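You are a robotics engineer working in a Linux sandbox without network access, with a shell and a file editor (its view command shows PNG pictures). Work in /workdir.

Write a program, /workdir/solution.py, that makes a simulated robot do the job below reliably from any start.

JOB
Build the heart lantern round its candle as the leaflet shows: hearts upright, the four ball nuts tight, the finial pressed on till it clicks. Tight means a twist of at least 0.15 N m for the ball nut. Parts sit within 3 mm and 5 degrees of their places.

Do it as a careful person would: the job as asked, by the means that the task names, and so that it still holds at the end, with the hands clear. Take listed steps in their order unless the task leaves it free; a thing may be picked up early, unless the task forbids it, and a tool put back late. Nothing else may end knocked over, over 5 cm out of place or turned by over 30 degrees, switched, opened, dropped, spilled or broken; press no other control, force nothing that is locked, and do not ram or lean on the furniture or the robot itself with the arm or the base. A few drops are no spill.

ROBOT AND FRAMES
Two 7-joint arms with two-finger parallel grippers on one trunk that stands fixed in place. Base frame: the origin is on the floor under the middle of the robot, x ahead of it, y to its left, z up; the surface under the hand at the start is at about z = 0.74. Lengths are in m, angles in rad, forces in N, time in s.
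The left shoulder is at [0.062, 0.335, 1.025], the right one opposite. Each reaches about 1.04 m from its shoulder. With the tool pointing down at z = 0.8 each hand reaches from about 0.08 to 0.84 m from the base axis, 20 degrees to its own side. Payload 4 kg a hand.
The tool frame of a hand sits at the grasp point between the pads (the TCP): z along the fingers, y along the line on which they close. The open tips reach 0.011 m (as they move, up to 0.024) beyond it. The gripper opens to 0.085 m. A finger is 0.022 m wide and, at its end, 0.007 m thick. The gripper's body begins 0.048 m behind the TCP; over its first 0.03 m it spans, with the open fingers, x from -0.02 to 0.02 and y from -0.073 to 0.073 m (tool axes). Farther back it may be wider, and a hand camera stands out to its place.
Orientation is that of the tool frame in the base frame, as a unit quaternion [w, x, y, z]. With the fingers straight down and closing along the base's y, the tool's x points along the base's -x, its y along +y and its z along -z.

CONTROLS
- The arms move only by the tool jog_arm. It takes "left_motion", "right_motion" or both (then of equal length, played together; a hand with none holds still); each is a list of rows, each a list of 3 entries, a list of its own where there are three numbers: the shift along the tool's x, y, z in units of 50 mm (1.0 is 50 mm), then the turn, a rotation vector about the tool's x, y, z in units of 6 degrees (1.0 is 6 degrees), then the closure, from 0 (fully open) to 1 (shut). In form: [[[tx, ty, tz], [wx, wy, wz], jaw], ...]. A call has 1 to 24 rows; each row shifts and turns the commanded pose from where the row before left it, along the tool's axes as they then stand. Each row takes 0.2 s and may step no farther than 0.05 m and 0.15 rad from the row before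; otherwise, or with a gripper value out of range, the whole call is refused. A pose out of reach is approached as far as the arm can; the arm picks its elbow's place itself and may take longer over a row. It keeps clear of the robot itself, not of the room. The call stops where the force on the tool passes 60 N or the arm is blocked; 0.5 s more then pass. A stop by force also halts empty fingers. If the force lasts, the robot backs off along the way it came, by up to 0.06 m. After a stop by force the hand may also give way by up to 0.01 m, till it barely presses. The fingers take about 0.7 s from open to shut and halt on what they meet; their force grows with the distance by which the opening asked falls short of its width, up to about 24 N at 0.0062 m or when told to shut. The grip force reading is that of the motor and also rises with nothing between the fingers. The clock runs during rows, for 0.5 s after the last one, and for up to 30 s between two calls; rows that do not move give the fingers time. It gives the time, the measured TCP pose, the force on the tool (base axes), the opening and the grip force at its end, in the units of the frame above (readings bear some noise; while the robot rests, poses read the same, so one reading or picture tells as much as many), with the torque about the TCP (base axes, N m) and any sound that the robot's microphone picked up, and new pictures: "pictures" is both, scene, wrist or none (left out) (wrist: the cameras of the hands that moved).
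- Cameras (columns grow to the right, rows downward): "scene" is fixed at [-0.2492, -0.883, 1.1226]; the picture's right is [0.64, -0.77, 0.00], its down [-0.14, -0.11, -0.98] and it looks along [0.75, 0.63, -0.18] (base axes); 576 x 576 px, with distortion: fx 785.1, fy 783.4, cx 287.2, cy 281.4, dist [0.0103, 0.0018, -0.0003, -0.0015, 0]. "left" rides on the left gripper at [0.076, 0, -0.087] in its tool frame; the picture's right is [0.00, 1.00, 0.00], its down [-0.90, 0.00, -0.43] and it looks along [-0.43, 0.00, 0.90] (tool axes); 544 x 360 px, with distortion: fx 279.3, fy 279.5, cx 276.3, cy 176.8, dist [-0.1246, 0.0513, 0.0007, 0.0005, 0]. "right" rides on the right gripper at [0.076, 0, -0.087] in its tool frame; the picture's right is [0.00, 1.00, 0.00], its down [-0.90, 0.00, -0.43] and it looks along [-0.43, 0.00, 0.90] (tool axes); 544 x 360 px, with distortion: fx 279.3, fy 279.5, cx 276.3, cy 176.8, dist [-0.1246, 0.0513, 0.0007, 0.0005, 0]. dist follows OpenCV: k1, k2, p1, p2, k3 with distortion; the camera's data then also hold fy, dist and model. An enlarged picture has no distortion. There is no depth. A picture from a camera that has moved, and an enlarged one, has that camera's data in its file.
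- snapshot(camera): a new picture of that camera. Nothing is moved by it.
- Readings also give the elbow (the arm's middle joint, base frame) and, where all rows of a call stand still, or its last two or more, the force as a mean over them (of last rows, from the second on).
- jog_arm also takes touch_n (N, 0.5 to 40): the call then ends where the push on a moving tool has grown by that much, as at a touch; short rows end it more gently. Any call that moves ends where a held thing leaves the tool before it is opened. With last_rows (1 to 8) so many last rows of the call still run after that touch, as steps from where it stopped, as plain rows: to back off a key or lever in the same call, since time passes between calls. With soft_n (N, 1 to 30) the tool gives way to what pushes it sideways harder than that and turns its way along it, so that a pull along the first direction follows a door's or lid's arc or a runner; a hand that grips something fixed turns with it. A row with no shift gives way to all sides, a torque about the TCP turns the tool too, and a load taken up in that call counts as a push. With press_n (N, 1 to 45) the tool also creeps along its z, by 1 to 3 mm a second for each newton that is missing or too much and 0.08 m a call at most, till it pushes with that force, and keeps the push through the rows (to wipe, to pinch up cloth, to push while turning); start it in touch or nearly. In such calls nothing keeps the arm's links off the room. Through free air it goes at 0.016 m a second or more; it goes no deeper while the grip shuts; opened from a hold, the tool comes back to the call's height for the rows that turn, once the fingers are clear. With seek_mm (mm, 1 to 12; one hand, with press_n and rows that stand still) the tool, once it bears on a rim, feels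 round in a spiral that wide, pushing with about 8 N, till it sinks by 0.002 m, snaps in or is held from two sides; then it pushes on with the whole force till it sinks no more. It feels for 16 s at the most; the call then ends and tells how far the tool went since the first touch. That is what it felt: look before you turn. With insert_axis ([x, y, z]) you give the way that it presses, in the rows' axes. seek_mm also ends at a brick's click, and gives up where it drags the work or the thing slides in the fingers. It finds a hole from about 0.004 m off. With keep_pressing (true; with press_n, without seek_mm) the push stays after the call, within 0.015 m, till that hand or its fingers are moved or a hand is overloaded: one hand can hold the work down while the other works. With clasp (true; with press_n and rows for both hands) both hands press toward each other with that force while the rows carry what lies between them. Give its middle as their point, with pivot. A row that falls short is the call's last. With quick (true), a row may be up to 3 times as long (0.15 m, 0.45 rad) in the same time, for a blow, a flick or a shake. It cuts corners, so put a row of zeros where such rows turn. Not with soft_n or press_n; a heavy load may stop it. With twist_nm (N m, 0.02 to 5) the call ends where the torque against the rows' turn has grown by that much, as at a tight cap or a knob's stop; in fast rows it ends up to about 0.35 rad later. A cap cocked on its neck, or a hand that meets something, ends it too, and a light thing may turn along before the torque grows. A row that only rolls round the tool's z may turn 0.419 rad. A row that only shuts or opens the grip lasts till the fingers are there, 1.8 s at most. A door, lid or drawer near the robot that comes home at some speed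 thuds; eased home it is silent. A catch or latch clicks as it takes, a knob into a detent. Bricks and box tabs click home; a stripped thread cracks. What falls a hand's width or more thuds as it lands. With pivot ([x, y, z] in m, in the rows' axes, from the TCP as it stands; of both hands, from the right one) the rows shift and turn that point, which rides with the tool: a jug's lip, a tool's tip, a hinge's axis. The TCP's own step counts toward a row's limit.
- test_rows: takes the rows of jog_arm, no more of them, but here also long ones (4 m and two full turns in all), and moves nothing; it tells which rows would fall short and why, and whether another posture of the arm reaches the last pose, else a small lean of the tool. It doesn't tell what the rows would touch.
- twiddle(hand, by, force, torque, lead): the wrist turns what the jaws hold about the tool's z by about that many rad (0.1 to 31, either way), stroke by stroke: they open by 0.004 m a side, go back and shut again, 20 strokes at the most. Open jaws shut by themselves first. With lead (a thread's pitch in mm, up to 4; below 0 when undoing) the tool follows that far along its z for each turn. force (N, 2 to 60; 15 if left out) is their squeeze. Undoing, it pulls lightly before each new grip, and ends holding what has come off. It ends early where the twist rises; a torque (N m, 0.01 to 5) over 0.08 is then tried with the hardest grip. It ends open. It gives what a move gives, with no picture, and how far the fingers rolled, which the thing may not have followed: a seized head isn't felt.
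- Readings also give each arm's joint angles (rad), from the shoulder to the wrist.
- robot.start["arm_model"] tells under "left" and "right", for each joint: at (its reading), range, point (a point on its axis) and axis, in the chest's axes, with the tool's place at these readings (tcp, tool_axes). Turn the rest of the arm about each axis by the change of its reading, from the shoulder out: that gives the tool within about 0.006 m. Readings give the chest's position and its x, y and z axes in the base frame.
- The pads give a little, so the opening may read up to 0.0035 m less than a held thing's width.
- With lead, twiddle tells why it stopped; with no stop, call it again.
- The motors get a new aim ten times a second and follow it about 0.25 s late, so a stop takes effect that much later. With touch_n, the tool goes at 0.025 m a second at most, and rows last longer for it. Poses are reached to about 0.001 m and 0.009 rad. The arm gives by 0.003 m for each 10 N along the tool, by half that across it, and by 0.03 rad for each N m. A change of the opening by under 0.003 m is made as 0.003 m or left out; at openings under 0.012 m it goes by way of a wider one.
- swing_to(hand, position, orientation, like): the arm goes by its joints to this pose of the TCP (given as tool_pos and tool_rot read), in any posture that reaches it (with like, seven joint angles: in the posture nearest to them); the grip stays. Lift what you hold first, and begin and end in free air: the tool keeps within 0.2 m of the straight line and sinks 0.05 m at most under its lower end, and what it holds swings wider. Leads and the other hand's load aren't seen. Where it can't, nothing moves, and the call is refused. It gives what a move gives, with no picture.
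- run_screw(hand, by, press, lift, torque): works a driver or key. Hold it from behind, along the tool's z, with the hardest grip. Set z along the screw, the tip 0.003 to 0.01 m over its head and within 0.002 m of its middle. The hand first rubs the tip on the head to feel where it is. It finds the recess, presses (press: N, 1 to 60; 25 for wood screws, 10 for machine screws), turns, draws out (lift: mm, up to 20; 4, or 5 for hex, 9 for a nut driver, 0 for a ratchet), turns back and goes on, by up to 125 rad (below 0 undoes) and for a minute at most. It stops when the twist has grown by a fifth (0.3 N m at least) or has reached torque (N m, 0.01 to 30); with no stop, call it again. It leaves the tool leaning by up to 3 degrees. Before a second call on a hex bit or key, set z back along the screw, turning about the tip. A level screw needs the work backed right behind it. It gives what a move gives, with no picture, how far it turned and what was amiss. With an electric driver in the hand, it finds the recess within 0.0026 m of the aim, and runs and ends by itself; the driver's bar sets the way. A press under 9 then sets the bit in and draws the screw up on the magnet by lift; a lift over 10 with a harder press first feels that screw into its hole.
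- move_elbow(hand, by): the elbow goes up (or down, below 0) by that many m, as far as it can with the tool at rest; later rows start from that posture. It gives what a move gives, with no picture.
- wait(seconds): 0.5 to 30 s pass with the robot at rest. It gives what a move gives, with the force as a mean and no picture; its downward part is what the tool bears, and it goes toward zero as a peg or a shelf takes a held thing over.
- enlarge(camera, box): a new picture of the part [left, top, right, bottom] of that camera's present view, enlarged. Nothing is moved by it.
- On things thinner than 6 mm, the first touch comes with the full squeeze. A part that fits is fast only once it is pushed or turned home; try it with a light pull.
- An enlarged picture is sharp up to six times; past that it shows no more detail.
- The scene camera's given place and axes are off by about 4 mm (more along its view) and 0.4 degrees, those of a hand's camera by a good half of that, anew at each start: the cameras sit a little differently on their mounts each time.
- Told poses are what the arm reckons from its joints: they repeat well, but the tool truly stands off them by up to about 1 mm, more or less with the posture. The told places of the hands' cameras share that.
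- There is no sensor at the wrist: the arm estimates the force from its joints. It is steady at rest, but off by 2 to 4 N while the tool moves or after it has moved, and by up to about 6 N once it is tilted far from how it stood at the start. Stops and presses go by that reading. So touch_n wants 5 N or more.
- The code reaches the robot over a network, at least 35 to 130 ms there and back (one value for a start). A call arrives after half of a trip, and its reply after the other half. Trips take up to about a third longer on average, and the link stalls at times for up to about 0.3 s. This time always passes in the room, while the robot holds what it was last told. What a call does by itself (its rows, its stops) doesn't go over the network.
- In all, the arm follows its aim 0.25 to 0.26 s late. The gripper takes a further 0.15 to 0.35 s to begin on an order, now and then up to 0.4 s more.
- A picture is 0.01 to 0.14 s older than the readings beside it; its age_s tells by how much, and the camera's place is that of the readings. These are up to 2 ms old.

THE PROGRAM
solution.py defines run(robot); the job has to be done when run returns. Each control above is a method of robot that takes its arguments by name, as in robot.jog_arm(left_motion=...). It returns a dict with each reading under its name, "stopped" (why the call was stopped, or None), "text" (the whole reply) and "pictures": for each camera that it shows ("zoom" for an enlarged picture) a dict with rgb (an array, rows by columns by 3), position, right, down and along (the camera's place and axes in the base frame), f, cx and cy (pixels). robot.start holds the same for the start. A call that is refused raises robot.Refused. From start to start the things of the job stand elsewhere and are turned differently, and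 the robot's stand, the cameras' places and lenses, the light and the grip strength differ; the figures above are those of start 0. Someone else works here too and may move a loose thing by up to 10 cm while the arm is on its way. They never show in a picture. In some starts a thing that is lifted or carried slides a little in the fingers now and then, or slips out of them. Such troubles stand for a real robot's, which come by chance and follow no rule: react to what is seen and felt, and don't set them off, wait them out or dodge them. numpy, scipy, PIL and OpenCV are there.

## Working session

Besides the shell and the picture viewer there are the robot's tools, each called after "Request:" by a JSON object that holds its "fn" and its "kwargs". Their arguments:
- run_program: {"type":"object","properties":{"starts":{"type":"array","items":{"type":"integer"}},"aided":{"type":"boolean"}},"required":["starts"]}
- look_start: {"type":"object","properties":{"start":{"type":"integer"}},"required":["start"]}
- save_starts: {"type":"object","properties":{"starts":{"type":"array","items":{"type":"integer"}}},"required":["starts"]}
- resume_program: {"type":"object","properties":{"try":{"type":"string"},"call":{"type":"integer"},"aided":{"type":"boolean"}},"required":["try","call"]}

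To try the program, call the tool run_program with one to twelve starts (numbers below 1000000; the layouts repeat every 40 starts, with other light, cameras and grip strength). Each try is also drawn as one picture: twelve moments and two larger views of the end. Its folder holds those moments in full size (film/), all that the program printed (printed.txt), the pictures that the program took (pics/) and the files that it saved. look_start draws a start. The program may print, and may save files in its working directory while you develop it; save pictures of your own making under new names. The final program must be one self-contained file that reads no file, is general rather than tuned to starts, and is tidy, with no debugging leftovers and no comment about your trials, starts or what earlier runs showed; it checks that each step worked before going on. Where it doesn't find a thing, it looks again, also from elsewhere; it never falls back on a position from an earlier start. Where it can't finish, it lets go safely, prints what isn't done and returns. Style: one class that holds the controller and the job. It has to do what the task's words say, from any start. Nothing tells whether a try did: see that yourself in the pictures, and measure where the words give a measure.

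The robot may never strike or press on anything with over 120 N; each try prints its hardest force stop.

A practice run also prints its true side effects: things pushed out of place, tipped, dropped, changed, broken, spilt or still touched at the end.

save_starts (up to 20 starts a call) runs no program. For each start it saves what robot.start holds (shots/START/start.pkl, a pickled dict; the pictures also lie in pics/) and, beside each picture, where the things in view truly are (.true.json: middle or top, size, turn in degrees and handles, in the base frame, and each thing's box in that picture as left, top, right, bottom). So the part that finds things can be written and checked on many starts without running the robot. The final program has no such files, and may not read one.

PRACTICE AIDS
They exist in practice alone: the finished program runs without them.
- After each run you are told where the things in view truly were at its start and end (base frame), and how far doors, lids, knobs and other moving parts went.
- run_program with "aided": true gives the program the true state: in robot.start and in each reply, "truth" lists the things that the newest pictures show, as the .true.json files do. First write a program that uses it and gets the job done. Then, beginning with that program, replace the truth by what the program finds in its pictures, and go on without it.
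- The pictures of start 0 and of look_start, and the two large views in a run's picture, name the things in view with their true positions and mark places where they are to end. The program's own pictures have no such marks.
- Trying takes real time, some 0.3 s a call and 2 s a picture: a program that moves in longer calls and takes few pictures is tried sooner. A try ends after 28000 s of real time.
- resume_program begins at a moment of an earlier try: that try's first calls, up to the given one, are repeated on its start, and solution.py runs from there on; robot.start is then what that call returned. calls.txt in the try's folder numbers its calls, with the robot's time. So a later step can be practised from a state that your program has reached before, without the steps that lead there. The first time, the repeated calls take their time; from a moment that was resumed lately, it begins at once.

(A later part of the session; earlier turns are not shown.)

```bash
cd /workdir && cat src/10_head.py src/20_kit.py
```

```text
"""Builds the heart lantern round its candle, step by step as the leaflet shows."""

from itertools import product
from types import SimpleNamespace

import cv2
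import numpy as np
from scipy.ndimage import distance_transform_edt, grey_erosion, map_coordinates
from scipy.optimize import differential_evolution, least_squares
from scipy.spatial.transform import Rotation

MM = 0.001
DEG = np.pi / 180
UP = np.array([0.0, 0.0, 1.0])
TABLE = 0.74
HANDS = ("left", "right")
OTHER = {"left": "right", "right": "left"}
ALL_ROUND = np.arange(24) * np.pi / 12
QUARTERS = np.arange(4) * np.pi / 2


# ---------------------------------------------------------------- geometry

def turn(vector):
    return cv2.Rodrigues(np.array(vector, float))[0]


def turn_of(matrix):
    return Rotation.from_matrix(matrix[:3, :3]).as_rotvec()


def frame(place=(0, 0, 0), rotation=None, yaw=0.0):
    pose = np.eye(4)
    pose[:3, :3] = turn(yaw * UP) if rotation is None else rotation
    pose[:3, 3] = place
    return pose


def inverse(pose):
    return frame(-pose[:3, :3].T @ pose[:3, 3], pose[:3, :3].T)


def apply(pose, points):
    return np.asarray(points) @ pose[:3, :3].T + pose[:3, 3]


def raised(pose, height):
    return frame(height * UP) @ pose


def backed(pose, way):
    """A tool pose drawn back along the fingers."""
    return pose @ frame(-way * UP)


def yaw_of(pose):
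    return np.arctan2(pose[1, 0], pose[0, 0])


def tilt_of(pose):
    return np.arccos(np.clip(pose[2, 2], -1, 1))


def wrap(angle, period=2 * np.pi):
    return (angle + period / 2) % period - period / 2


def apart(a, b):
    """Level distance between two poses."""
    return np.linalg.norm(a[:2, 3] - b[:2, 3])


def gap(a, b):
    """The distance and the angle between two poses."""
    return np.linalg.norm(a[:3, 3] - b[:3, 3]), np.linalg.norm(turn_of(inverse(a) @ b))


def blend(a, b, part):
    """The pose that lies part of the way from a to b."""
    change = inverse(a) @ b
    return a @ frame(part * change[:3, 3], turn(part * turn_of(change)))


def align(a, b):
    """The smallest rotation that turns direction a into direction b."""
    axis = np.cross(a, b)
    size = np.linalg.norm(axis)
    return turn(axis / max(size, 1e-12) * np.arctan2(size, np.dot(a, b)))


def downward(place, yaw=0.0, pitch=0.0):
    """A tool pose with the fingers down; a positive pitch lowers the camera's side."""
    return frame(place, turn(yaw * UP) @ turn([0, np.pi - pitch, 0]))


def disc(radius, z=0.0, x=0.0, y=0.0, count=48):
    angle = np.arange(count) * 2 * np.pi / count
    return np.column_stack([x + radius * np.cos(angle), y + radius * np.sin(angle),
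                            np.full(count, z)]) * MM


def drum(radius, height):
    """A cylinder with chamfered rims."""
    return np.vstack([disc(radius - 1), disc(radius, 1), disc(radius, height - 1), disc(radius - 1, height)])


def corners(xs, ys, zs):
    return lattice(xs, ys, zs) * MM


def square(half, z=0.0, x=0.0, y=0.0):
    return corners((x - half, x + half), (y - half, y + half), (z,))


def ball(radius, count=500):
    z = (2 * np.arange(count) + 1) / count - 1
    angle, ring = np.arange(count) * np.pi * (3 - 5 ** 0.5), np.sqrt(1 - z * z)
    return np.column_stack([ring * np.cos(angle), ring * np.sin(angle), z]) * radius * MM


def block(xs, ys, zs, rounding=0.0):
    """A solid between these bounds (mm), its upright edges rounded: (middle, half size, rounding)."""
    low, high = np.sort([xs, ys, zs], axis=1).T * MM
    return (low + high) / 2, (high - low) / 2, rounding * MM


def pillar(half, zs, rounded=False):
    return block((-half, half), (-half, half), zs, half if rounded else 0.0)


def filling(solid, spacing=0.009):
    """Points all over a solid's surface."""
    middle, half, rounding = solid
    points = lattice(*[np.linspace(-h, h, int(2 * h / spacing) + 2) for h in half])
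    points = points[(abs(points) > half - 1e-9).any(1)]
    if rounding:
        points[:, :2] *= rounding / np.maximum(np.hypot(*points[:, :2].T), rounding)[:, None]
    return points + middle


def distance(points, pose, solid):
    """Signed distance of points from a solid that stands at pose."""
    middle, half, rounding = solid
    out = abs(apply(inverse(pose), points) - middle) - half
    flat = out[..., :2] + rounding
    side = np.linalg.norm(np.maximum(flat, 0), axis=-1) + np.minimum(flat.max(-1), 0) - rounding
    return (np.hypot(np.maximum(side, 0), np.maximum(out[..., 2], 0))
            + np.minimum(np.maximum(side, out[..., 2]), 0))


def shadowed(eye, points, pose, solid, margin):
    """Which points a solid hides from the eye."""
    middle, half, _ = solid
    start = apply(inverse(pose), eye) - middle
    ray = apply(inverse(pose), points) - middle - start + 1e-12
    a, b = (-half - margin - start) / ray, (half + margin - start) / ray
    enter, leave = np.minimum(a, b).max(-1), np.maximum(a, b).min(-1)
    return (enter < leave) & (leave > 0) & (enter < 1 - 3 * margin / np.linalg.norm(ray, axis=-1))


def span(reach, step):
    """Steps from -reach to reach."""
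    return np.arange(-round(reach / step), round(reach / step) + 1) * step


def lattice(*axes):
    """All points with their coordinates from these ranges."""
    return np.stack(np.meshgrid(*axes, indexing="ij"), -1).reshape(-1, len(axes))


def steepest(layers):
    """The gradient, as a complex number, of whichever layer changes the most at each place."""
    slopes = np.array([np.gradient(layer, axis=0) + 1j * np.gradient(layer, axis=1) for layer in layers])
    return np.take_along_axis(slopes, abs(slopes).argmax(0)[None], 0)[0]


def trace(clouds, flats, spacing):
    """Points and short tangents along the joint outline of convex clouds; flats are their images."""
    rings = [cv2.convexHull(np.float32(flat), returnPoints=False)[:, 0] for flat in flats]
    rings = [np.r_[ring, ring[0]] for ring in rings]
    points, tangents = [], []
    for cloud, flat, ring in zip(clouds, flats, rings):
        run = np.r_[0, np.cumsum(np.linalg.norm(np.diff(flat[ring], axis=0), axis=1))]
        count = int(np.clip(run[-1] / spacing, 12, 600))
        along = (np.arange(count) + 0.5) / count * run[-1]
        here, ahead, behind = (
            np.column_stack([np.interp((along + offset) % run[-1], run, values)
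                             for values in np.hstack([cloud, flat])[ring].T]) for offset in (0, 0.3, -0.3))
        free = np.ones(count, bool)
        for other, hull in zip(flats, rings):
            if other is not flat:
                side, way = np.diff(other[hull], axis=0), here[:, None, 3:] - other[hull[:-1]]
                free &= (side[:, 0] * way[..., 1] < side[:, 1] * way[..., 0]).any(1)
        points.append(here[free, :3])
        tangents.append((ahead - behind)[free, :3])
    return np.vstack(points), np.vstack(tangents)


# ---------------------------------------------------------------- the gripper

OPENING = 0.0853
CAMERA = frame([0.0757, 0, -0.0866], turn([0, -25.5 * DEG, 0]) @ turn(90 * DEG * UP))


def tip_reach(width):
    """How far the fingertips reach beyond the TCP at this opening."""
    return np.sqrt(0.0575 ** 2 - (width / 2 - 0.0057) ** 2) - 0.033


def hand_solids(width):
    """The fingers, palm, cameras and wrist, in the tool frame."""
    pad, tip = width / 2 / MM, tip_reach(width) / MM
    knuckle = 64 + 10 * width / OPENING
    solids = [block((-21, 21), (-43, 43), (-103, -48)), pillar(39, (-220, -103), True),
              block((-56, -32), (-18, 18), (-121, -82)), block((30, 100), (-14, 14), (-125, -86)),
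              block((30, 82), (-47, 47), (-173, -148)), pillar(47, (-350, -220), True)]
    for side in (-1, 1):
        for half, inner, outer, zs in ((11, pad, pad + 7.5, (tip - 38, tip)),
                                       (11, pad + 7, pad + 14, (tip - 38, tip - 6)),
                                       (20, max(pad - 4, 1), pad + 14, (tip - 68, tip - 38)),
                                       (14, pad, min(pad + 36, knuckle), (tip - 62, tip - 38)),
                                       (14, 35, knuckle, (-98, tip - 62))):
            solids.append(block((-half, half), (side * inner, side * outer), zs))
    return solids


def pinch(height, width, yaw, pitch):
    """The tool pose, from a round thing's middle, that takes it there with the fingertips clear of the ground."""
    room, slope = height - 1.5 * MM, abs(np.sin(pitch))
    inset = min(0.011, 0.4 * room / max(slope, 0.01))
    depth = min((room - inset * slope) / np.cos(pitch), 0.0055)
    return downward([0, 0, 0], yaw, pitch) @ frame([np.sign(pitch) * (inset - 0.011), 0, depth - tip_reach(width)])

# ---------------------------------------------------------------- the kit (mm)
# A part's origin is the middle of its foot; a nut's is the middle of its ball, and the
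# finial's lies between its lobes. A post's grooves face its +x and +y, a panel's front its -y.

CORNERS = [(-55, -55), (55, -55), (55, 55), (-55, 55)]
PANELS = ("red panel", "pink panel")
PANEL = [block((-50.5, 50.5), (-2, 2), (0, 128))]
SOLIDS = {
    "leaflet": [block((-3, 40), (-215, 215), (0, 303))],
    "post rack": [block((-140, 140), (-115, 115), (0, 15))],
    "panel rack": [block((-150, 150), (-125, 125), (0, 30))],
    "base": [pillar(72, (0, 18))],
    "cup": [pillar(27, (0, 29), True)],
    "candle": [pillar(20, (0, 70), True), pillar(5, (70, 89), True)],
    "post": [pillar(5, (0, 12)), pillar(9, (12, 141)), pillar(3, (141, 156), True)],
    "red panel": PANEL,
    "pink panel": PANEL,
    "roof": [pillar(72, (0, 8)), pillar(34, (8, 14)), pillar(20, (14, 34))],
    "nut": [pillar(12, (-9, 12), True)],
    "finial": [block((-18, 18), (-7, 7), (-20, 8)), pillar(8, (-30, -20), True),
               pillar(3, (-39, -30), True)],
}

# Outlines to be found in pictures: (clouds of points whose convex hulls make up the shape, colour,
# +1 where the inside has more of that colour, -1 where it has less, 0 where either may be).
LOBE = np.vstack([ball(1) * [8.7, 7, 11.6] @ turn([0, -25.5 * DEG, 0]) + [0.0082, 0, -0.0033], -0.0244 * UP])
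FINIAL = [LOBE, LOBE * [-1, 1, 1], np.vstack([disc(8, -30), disc(8, -27), disc(4, -24)]),
          np.vstack([disc(4, -24), disc(4, -14)])]
LEAN = turn([0, 31 * DEG, 0])
POST_TOP = [corners(xs, ys, (141,)) for xs, ys in (((-9, 9), (-9, -2.6)), ((-9, -2.6), (-8.9, 9)),
                                                   ((-3, 4), (-3, 4)), ((2.6, 9), (2.6, 9)))]
PANEL_OUTLINE = ([([corners((-50.5, 50.5), (-2, 2), (6, 128))], "red", 1)]
                 + [([corners((x,), (-2, 2), (6, 128))], "red", 0) for x in (-50.5, 50.5)])
PANEL_ENDS = {side: [([corners((side * 50.5, side * 20), (-2, 2), (6, 128))], "red", 1),
                     ([corners((side * 50.5,), (-1.2, 1.2), (6,))], "red", 0),
                     ([corners((side * 50.5,), (-1.2, 1.2), (128,))], "any", 0)] for side in (-1, 1)}
OUTLINES = {
    "table": [([corners((0, 40), (-300, 300), (0,))], "white", 1)],
    "leaflet": [([corners((0, 60), (-210, 210), (0,)) @ LEAN], "white", 1)],
    "post rack": [([corners((-140, 140), (-115, 115), (15,))], "warm", 1)],
    "panel rack": [([corners((-150, 150), (-125, 125), (30,))], "warm", 1)],
    "base": [([square(72, 18)], "white", 1), ([disc(27.6, 18)], "white", -1)]
    + [([square(5.3, 18, x, y)], "white", -1) for x, y in CORNERS],
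    "roof": [([square(72, 8)], "white", 1), ([corners((-72, 72), (-72, 72), (0, 8))], "any", 0),
             ([disc(3.2, 34)], "white", -1)] + [([disc(3.6, 8, x, y)], "white", -1) for x, y in CORNERS],
    "cup": [([disc(26, 29)], "any", 0), ([disc(22, 29)], "any", 0), ([drum(27, 29)], "any", 0)],
    "candle": [([disc(19, 70)], "any", 0), ([drum(20, 70)], "any", 0)],
    "post": [(POST_TOP, "any", 0), ([corners((-9, 9), (-9, 9), (12, 141))], "any", 0)],
    "red panel": PANEL_OUTLINE,
    "pink panel": PANEL_OUTLINE,
    "stud": [([np.vstack([disc(3), disc(3, 5.5), disc(2, 7)])], "warm", 1)],
    "nut": [([ball(11.7)], "red", 1)],
    "finial": [(FINIAL, "red", 1)],
}

# Things that may fall over: how high their middle then lies and how far it is from their foot,
# the slopes (degrees) at which to look for them, and their outlines.
LYING = {"cup": (27, 14.5), "candle": (20, 35), "post": (9, 76.5), "red panel": (2, 64), "pink panel": (2, 64)}
SLOPES = {"cup": (0, -30, -60, -85), "candle": (0, -14, 14, -35, 35, 60), "post": (0, -14, 14, -35, 35, 60, 79)}
FALLEN = {
    "cup": [([drum(27, 29)], "any", 0)],
    "post": [([corners((-9, 9), (-9, 9), (12, 141)), corners((-5, 5), (-5, 5), (0, 13)),
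               np.vstack([disc(3, 140), disc(3, 156)])], "any", 0)],
    "candle": [([drum(20, 70), np.vstack([disc(2, 69), disc(4.5, 77), disc(1, 89)])], "any", 0)],
    **dict.fromkeys(PANELS, [([corners((-50.5, 50.5), (-2, 2), (0, 128))], "red", 1)]),
}

# Points near a panel's rim at which the fingertips may take it, and how wide they come.
RIM = [(x, z) for x in np.linspace(-32, 32, 5) for z in np.linspace(18, 110, 6) if abs(x) == 32 or abs(z - 64) == 46]
RIM_OPENING = 0.034

# Ways to pinch the lying finial, across its lobes, from end to end and across its collar: where, how wide, which way.
FINIAL_WAYS = ((0, 0.035, np.pi / 2), (-0.0156, 0.047, 0), (-0.0285, 0.016, np.pi / 2))

NUT_HOLDS = [pinch(0.009, 0.024, yaw, 0) for yaw in ALL_ROUND]

# Points inside the hearts of the panels.
HEART = np.array([(x, 0, z) for x, z in ((-11, 6), (-7, 8), (-12, 1), (-6, 3), (-6, -4), (0, 0), (0, -5), (0, -10),
                                         (6, -4), (6, 3), (12, 1), (7, 8), (11, 6))]) * MM
HEARTS = {"red panel": 2 * HEART + 0.073 * UP,
          "pink panel": np.vstack([HEART + np.array([x, 0, z]) * MM for x, z in ((-17, 99), (17, 70), (-17, 41))])}

# How things rest on a level surface, the yaws (degrees) to try, and the least match that counts.
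STANCES = {"leaflet": frame(rotation=LEAN), "nut": frame([0, 0, 0.009]),
           "finial": frame([0, 0, 0.007], turn([92.3 * DEG, 0, 0]))}
YAWS = {"leaflet": range(-24, 25, 2), "post rack": range(-30, 31, 2), "panel rack": range(-30, 31, 2),
        "base": range(-45, 45, 3), "roof": range(-45, 45, 3), "finial": range(0, 360, 10)}
MATCH = {"table": 0.15, "leaflet": 0.2, "post rack": 0.45, "panel rack": 0.45, "cup": 0.4}
UPRIGHT_YAWS = {"cup": (0,), "candle": (0,), "post": range(0, 90, 10), **dict.fromkeys(PANELS, range(0, 180, 3))}
PLAY = {"cup": (3, 3, 0, 0, 0, 0), "candle": (3, 3, 0, 0, 0, 0), "nut": (3, 3, 0, 0, 0, 0),
        "finial": (3, 3, 0, 0, 0, 6), "post": (3, 3, 0, 0, 0, 2), "red panel": (2, 2, 0, 0, 0, 1),
        "pink panel": (2, 2, 0, 0, 0, 1)}
GIRTHS = {"base": 46.7, "cup": 54, "candle": 40, "post": 18, "red panel": 4, "pink panel": 4, "roof": 39, "nut": 24,
          "finial": (35.2, 14, 46.7)}
# How far a thing may swing (degrees), shift and sink in the fingers.
SLIDES = {"nut": (0, 3, 6), "red panel": (13, 1.2, 38), "pink panel": (13, 1.2, 38)}
COLOURS = {"white": [(0, 0.3, 0.7)], "warm": [(1, 0, -1)], "red": [(1, -1.6, 0.6)], "any": np.eye(3)}


def tipped(tilt):
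    """The pose of a nut that lies on its side, its hole toward +x."""
    return frame([0, 0, 0.0113], turn([0, -tilt, 0]))


def middle_of(kind, pose):
    """The frame halfway along the body of a thing that may fall over."""
    return pose @ frame(LYING[kind][1] * MM * UP)


def end_for_end(kind, pose):
    return middle_of(kind, pose) @ np.diag([-1, 1, -1, 1]) @ inverse(middle_of(kind, frame()))


def lying(kind, slope=0.0):
    """The pose of a fallen thing with its middle over the origin and its top toward -y."""
    height, middle = np.array(LYING[kind]) * MM
    height = height * np.cos(slope) + 0.95 * middle * abs(np.sin(slope))
    return frame(height * UP, turn([np.pi / 2 - slope, 0, 0])) @ frame(-middle * UP)


def across(kind, shift, yaw, lean):
    """A hold across a cup, candle or post that lies, so far from its middle toward its top."""
    radius, middle = np.array(LYING[kind]) * MM
    return frame((middle + shift) * UP, turn([-np.pi / 2, 0, 0])) @ pinch(radius, 2 * radius, yaw, lean)


def rim_hold(x, z, swing, flip, lean=0.0):
    """A hold on a panel with the fingertips at a point (mm) of its face, the hand swung from the top
    toward +x and leant out of the panel's plane."""
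    return (frame([x * MM, 0, z * MM], turn([0, swing, 0])) @ frame(0.012 * UP, turn([lean, 0, 0]))
            @ downward((tip_reach(0.004) - 0.012) * UP, flip))


def fallen(kind, pose):
    return kind in FALLEN and tilt_of(pose) > 5 * DEG


def outlines_of(kind, pose):
    return (FALLEN if fallen(kind, pose) else OUTLINES)[kind]


def play_of(kind, pose):
    """How far (mm, degrees) a resting thing may be from where it seems to be."""
    return np.array(PLAY[kind] if kind in PLAY and not fallen(kind, pose) else (3, 3, 0, 0, 0, 2))


def skin(kind):
    """Points all over a thing."""
    return np.vstack([filling(solid) for solid in SOLIDS[kind]])


def girth(kind, hold):
    """How wide a thing is between the fingers; hold is the tool's pose in its frame."""
    if kind == "finial" and apply(hold, 0.02 * UP)[2] < -0.021:
        return 0.016
    return np.broadcast_to(GIRTHS[kind], 3)[abs(hold[:3, 1]).argmax()] * MM


def opening(kind, hold):
    """How wide the fingers have to be on their way to a hold."""
    aside = abs(hold[1, 3]) if kind in PANELS else 0
    return girth(kind, hold) + max(0.017, 2 * aside + 0.007)


def settled(kind, hold):
    """The hold as it is once a thing with flat faces has come to lie between the pads."""
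    if kind not in ("post", "red panel", "pink panel"):
        return hold
    grip = inverse(hold)
    normal = grip[:3, abs(grip[1, :3]).argmax()]
    grip = frame(rotation=align(normal, [0, np.sign(normal[1]), 0])) @ grip
    return inverse(frame([0, -grip[1, 3], 0]) @ grip)


class Trouble(Exception):
    """A step didn't work out."""


class Slip(Trouble):
    """A thing came out of the fingers."""


class Stuck(Trouble):
    """A step didn't work out, and another try wouldn't help."""
```

```bash
cd /workdir && cat src/30_motion.py
```

```text
class LanternBuilder:
    """The controller and the job."""

    def __init__(self, robot):
        self.robot = robot
        self.reading = dict(robot.start)
        self.bias = {hand: np.zeros(3) for hand in HANDS}
        self.aim = {hand: self.tool(hand) for hand in HANDS}
        self.jaw = {hand: 0.0 for hand in HANDS}
        self.mount = {hand: np.eye(4) for hand in HANDS}
        self.seen = dict(self.aim)
        self.held = {hand: None for hand in HANDS}
        self.things = []
        self.fixtures = []
        self.shunned = []
        self.wall = np.inf
        self.done = []
        self.sounds = ""
        self.chest = frame(self.reading["chest position"], np.array(self.reading["chest axes"]).T)
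        model = self.reading["arm_model"]
        self.shoulder = {hand: apply(self.chest, model[hand]["point"][1]) for hand in HANDS}
        chain = np.array(model["left"]["point"][1::2] + [model["left"]["tcp"]])
        self.links = np.linalg.norm(np.diff(chain, axis=0), axis=1)

    # ------------------------------------------------------------ readings

    def call(self, control, **arguments):
        reply = getattr(self.robot, control)(**arguments)
        self.reading.update(reply)
        self.sounds += reply.get("heard") or ""
        return reply

    def tool(self, hand):
        w, x, y, z = self.reading[hand + "_tool_rot"]
        return frame(self.reading[hand + "_tool_pos"] + self.bias[hand], Rotation.from_quat([x, y, z, w]).as_matrix())

    def width(self, hand):
        return self.reading[hand + "_grip_width"]

    def force(self, hand):
        return np.array(self.reading[hand + "_contact_force"])

    # ------------------------------------------------------------ reach and room

    def stretch(self, hand, pose):
        """From the shoulder to the wrist."""
        return apply(pose, -self.links[2] * UP) - self.shoulder[hand]

    def posture(self, hand, pose):
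        """The joint angles that reach a pose with the elbow up."""
        upper, fore = self.links[:2]
        way = self.stretch(hand, pose)
        length = np.clip(np.linalg.norm(way), upper - fore + MM, upper + fore - MM)
        heading = np.arctan2(way[1], way[0])
        bend = np.arccos((length ** 2 - upper ** 2 - fore ** 2) / (2 * upper * fore))
        lift = (np.arctan2(np.hypot(*way[:2]), way[2])
                - np.arccos((upper ** 2 + length ** 2 - fore ** 2) / (2 * upper * length)))
        wrist = (turn(heading * UP) @ turn([0, lift + bend, 0])).T @ pose[:3, :3]
        side = 1 if hand == "left" else -1
        return np.array([-side * heading, lift, 0, bend, side * np.arctan2(wrist[1, 2], wrist[0, 2]),
                         tilt_of(wrist), side * np.arctan2(-wrist[2, 1], wrist[2, 0])])

    def kinematics(self, hand, joints):
        """The tool pose, the elbow and the Jacobian at these joint angles."""
        model, pose, points, axes = self.reading["arm_model"][hand], self.chest, [], []
        for point, axis, change in zip(np.array(model["point"]), np.array(model["axis"]), joints - model["at"]):
            points.append(apply(pose, point))
            axes.append(pose[:3, :3] @ axis)
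            pose = pose @ frame(point, turn(change * axis)) @ frame(-point)
        pose = pose @ frame(model["tcp"], np.array(model["tool_axes"]).T)
        return pose, points[3], np.vstack([np.cross(axes, pose[:3, 3] - points).T, np.transpose(axes)])

    def elbow_room(self, joints, path):
        """How near the left elbow comes to the wall, as the arm follows a path with the least motion of its joints."""
        least = np.inf
        for goal in np.repeat(path, 4, axis=0):
            pose, elbow, jacobian = self.kinematics("left", joints)
            miss = np.r_[(goal - pose)[:3, 3], turn_of(goal @ inverse(pose))]
            step = jacobian.T @ np.linalg.solve(jacobian @ jacobian.T + 4e-4 * np.eye(6), miss)
            joints, least = joints + step / max(1, 6 * abs(step).max()), min(least, self.wall - elbow[1])
        return least

    def slack(self, hand, pose):
        """How much farther the wrist could reach."""
        return self.links[:2].sum() - 0.011 - np.linalg.norm(self.stretch(hand, pose))

    def reaches(self, hand, pose):
        wrist = backed(pose, self.links[2])
        if self.slack(hand, pose) < 0 or wrist[0, 3] < 0.15 or apart(wrist, frame(self.shoulder[OTHER[hand]])) < 0.17:
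            return False
        joints = abs(self.posture(hand, pose))
        return joints[3] < 2.3 and joints[4] < 2.0 and 0.3 < joints[5] < 1.9 and joints[6] < 2.65

    def strain(self, hand, pose):
        """How awkward a pose is for the wrist: rolled far, nearly straight, bent far, or near the wall or the trunk."""
        sway, bend, roll = abs(self.posture(hand, pose)[4:])
        least = min(bend, self.posture(hand, raised(pose, 0.08))[5] + 0.1)
        x, y, _ = backed(pose, self.links[2])[:3, 3]
        near = max(6 * (y - self.wall + 0.16), 3 * (0.25 - x))
        return 0.02 * roll + 0.5 * np.maximum([roll - 2.3, 0.55 - least, bend - 1.7, sway - 1.6, near], 0).sum()

    def leaned(self, hand, pose):
        """The pose with the wrist leant toward the shoulder, or set more upright, as far as the arm demands."""
        for _ in range(60):
            sway, bend = abs(self.posture(hand, pose)[4:6])
            if self.slack(hand, pose) < 0:
                axis = np.cross(pose[:3, 2], pose[:3, 3] - self.shoulder[hand])
            elif (sway > 2.05 or not 0.28 < bend < 1.95) and tilt_of(pose) < 150 * DEG:
                axis = np.cross(pose[:3, 2], -UP)
            else:
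                break
            pose = frame(pose[:3, 3], turn(axis / np.linalg.norm(axis) * DEG) @ pose[:3, :3])
        return pose

    def obstacles(self, without=()):
        """(pose, solid) of all that stands about."""
        skipped = [*without, *self.held.values()]
        return self.fixtures + [(thing.pose, solid) for thing in self.things
                                if not thing.lost and not any(thing is other for other in skipped)
                                for solid in SOLIDS[thing.kind]]

    def body(self, width, thing=None):
        """Points on the hand and on what it holds, also once that has slid down, in the tool frame."""
        points = [filling(solid) for solid in hand_solids(width)]
        if thing:
            points += [apply(raised(thing.grip, slide), skin(thing.kind)) for slide in (0, 0.02)]
        return np.vstack(points)

    def clearance(self, poses, body, without=(), enough=0.03):
        """The least distance between a body at these poses and the things about."""
        points = np.vstack([apply(pose, body) for pose in poses])
        least = enough
        for pose, solid in self.obstacles(without):
            middle, size = apply(pose, solid[0]), abs(pose[:3, :3]) @ solid[1] + enough
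            near = points[points[:, 2] < middle[2] + size[2]]
            near = near[(abs(near - middle) < size).all(1)]
            if len(near):
                least = min(least, distance(near, pose, solid).min())
        return least

    # ------------------------------------------------------------ moving

    def between(self, hand, start, goal, step):
        """Poses from start to goal; the wrist rolls the way that its joint allows."""
        def split(pose):
            lean = align(-UP, pose[:3, 2])
            return np.r_[pose[:3, 3], turn_of(lean), yaw_of(lean.T @ pose[:3, :3])]

        first, change = split(start), split(goal) - split(start)
        short = wrap(change[6])
        for roll in (short, short - np.copysign(2 * np.pi, short)):
            change[6] = roll
            count = int(max(np.linalg.norm(change[:3]) / step,
                            (np.linalg.norm(change[3:6]) + abs(roll)) / min(0.13, 6 * step))) + 1
            path = [frame(p[:3], turn(p[3:6]) @ turn(p[6] * UP) @ np.diag([1, -1, -1]))
                    for p in first + np.outer(np.arange(1, count + 1) / count, change)]
            wrist = [self.reading[hand + "_joint angles"][6]]
            wrist += [self.posture(hand, pose)[6] for pose in path]
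            if abs(short) < 0.1 or abs(np.unwrap(wrist)[-1]) < np.pi:
                break
        return path

    def follow(self, hand, path, rest=0, **options):
        """Runs through the poses; gives the last reply."""
        rows, first = [], self.aim[hand]
        last = first
        for pose in list(path) + [path[-1]] * rest:
            change = inverse(last) @ pose
            shift, spin = change[:3, 3], turn_of(change)
            parts = int(max(np.linalg.norm(shift) / 0.0495, np.linalg.norm(spin) / 0.148)) + 1
            rows += [[(turn(-spin * k / parts) @ shift / parts / 0.05).tolist(),
                      (spin / parts / (6 * DEG)).tolist(), self.jaw[hand]] for k in range(parts)]
            last = pose
        for row in range(0, len(rows), 24):
            reply = self.call("jog_arm", **{hand + "_motion": rows[row:row + 24]}, **options)
            if reply["stopped"]:
                break
        if reply["stopped"]:
            way = last[:3, 3] - first[:3, 3]
            last = blend(first, last, (self.tool(hand) - first)[:3, 3] @ way / max(way @ way, 1e-9))
        self.aim[hand] = self.tool(hand) if "press_n" in options else last
        self.aim.update({side: self.tool(side) for side in HANDS if not self.arrived(side, self.aim[side])})
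        self.check_hold(hand, reply)
        return reply

    def arrived(self, hand, pose):
        shift, spin = gap(pose, self.tool(hand))
        return shift < 0.008 and spin < 3 * DEG

    def check_hold(self, hand, reply):
        """Notices when the held thing has slipped from the fingers."""
        thing = self.held[hand]
        gone = self.width(hand) < MM or "left the tool" in (reply["stopped"] or "")
        if thing and gone and self.jaw[hand] == 1 and not thing.built:
            thing.pose, thing.lost, self.held[hand] = self.aim[hand] @ thing.grip, True, None
            raise Slip(f"the {thing.kind} slipped from the fingers")

    def move(self, hand, goal, step=0.03, rest=0, **options):
        return self.follow(hand, self.between(hand, self.aim[hand], goal, step), rest, **options)

    def route(self, hand, start, goal, body):
        """Poses from over the start to over the goal, off the wall and at the lowest height that clears everything."""
        for height in np.arange(max(start[2, 3], goal[2, 3]), 1.2, 0.02):
            over = [raised(pose, height - pose[2, 3]) for pose in (start, goal)]
            across = [self.leaned(hand, pose) for pose in over[:1] + self.between(hand, *over, 0.04)]
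            across = [frame([0, min(0, self.wall - 0.02 - apply(pose, body)[:, 1].max()), 0]) @ pose for pose in across]
            low = apart(start, goal) > 0.04 and min(apply(pose, body)[:, 2].min() for pose in across) < TABLE + 0.115
            if not low and self.clearance(across, body) > 0.016:
                return over, across[1:]
        raise Trouble(f"there is no free way for the {hand} hand")

    def swing(self, hand, like):
        """Takes the arm to the posture nearest to these joint angles, with the tool at its place."""
        aim = self.aim[hand]
        self.check_hold(hand, self.call(
            "swing_to", hand=hand, position=(aim[:3, 3] - self.bias[hand]).tolist(), like=like.tolist(),
            orientation=np.roll(Rotation.from_matrix(aim[:3, :3]).as_quat(), 1).tolist()))

    def raise_elbow(self, hand):
        """Rolling the tool swings the elbow out, toward the wall or the other arm. An arm that is wound
        round is unwound high over the table."""
        aim = self.aim[hand]
        usual = self.posture(hand, aim)
        wound = abs(usual - self.reading[hand + "_joint angles"])[[0, 2, 5]].max() > 1.7
        if wound and abs(usual[6]) < 2.6 and aim[2, 3] > 1.05:
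            self.swing(hand, usual)
        aside = np.cross(self.stretch(hand, aim), UP)
        swung = abs((self.reading[hand + "_elbow"] - self.shoulder[hand]) @ aside) > 0.08 * np.linalg.norm(aside)
        if swung and usual[1] > 0.1:
            self.call("move_elbow", hand=hand, by=0.2)

    def tuck_elbow(self, path):
        """Swings the left elbow inward till it will stay clear of the wall along a path."""
        for _ in range(6):
            joints = np.array(self.reading["left_joint angles"])
            if self.elbow_room(joints, path) > 0.095:
                return
            step = 0.35 * np.linalg.svd(self.kinematics("left", joints)[2])[2][-1]
            self.swing("left", min(joints + step, joints - step, key=lambda like: self.kinematics("left", like)[1][1]))

    def travel(self, hand, goal):
        """Up, across and down to the goal."""
        start, thing = self.aim[hand], self.held[hand]
        over, across = self.route(hand, start, goal, self.body(self.width(hand), thing))
        legs = [self.between(hand, start, over[0], 0.035), across, over[1:] + self.between(hand, over[1], goal, 0.03)]
        for k, leg in enumerate(legs):
            leg = [self.leaned(hand, pose) for pose in leg]
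            if abs(leg[-1] - self.aim[hand]).max() < 1e-6:
                continue
            if k and hand == "left":
                self.tuck_elbow(leg)
            if self.follow(hand, leg, rest=1)["stopped"]:
                raise Trouble(f"the {hand} hand was stopped on its way")
            self.raise_elbow(hand)
        if not self.arrived(hand, self.leaned(hand, goal)):
            raise Trouble(f"the {hand} hand didn't get to its place")

    def approach(self, hand, pose):
        """Goes as near to a pose as the wall and the things under it allow."""
        body = self.body(self.width(hand))
        pose = frame([0, min(0, self.wall - 0.025 - apply(pose, body)[:, 1].max()), 0]) @ pose
        while pose[2, 3] < 1.15 and self.clearance([self.leaned(hand, pose)], body) < 0.018:
            pose = raised(pose, 0.02)
        self.travel(hand, pose)

    def set_jaw(self, hand, width):
        """Opens or shuts the fingers; gives the opening that they come to."""
        self.jaw[hand] = float(np.clip(1 - width / OPENING, 0, 1))
        self.follow(hand, [self.aim[hand]])
        return self.width(hand)

    def use(self, hand):
        """Takes the other hand out of the way."""
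        self.park(OTHER[hand])

    def park(self, hand):
        self.travel(hand, downward([0.45, 1.15 * self.shoulder[hand][1], 1.08], np.pi))
```

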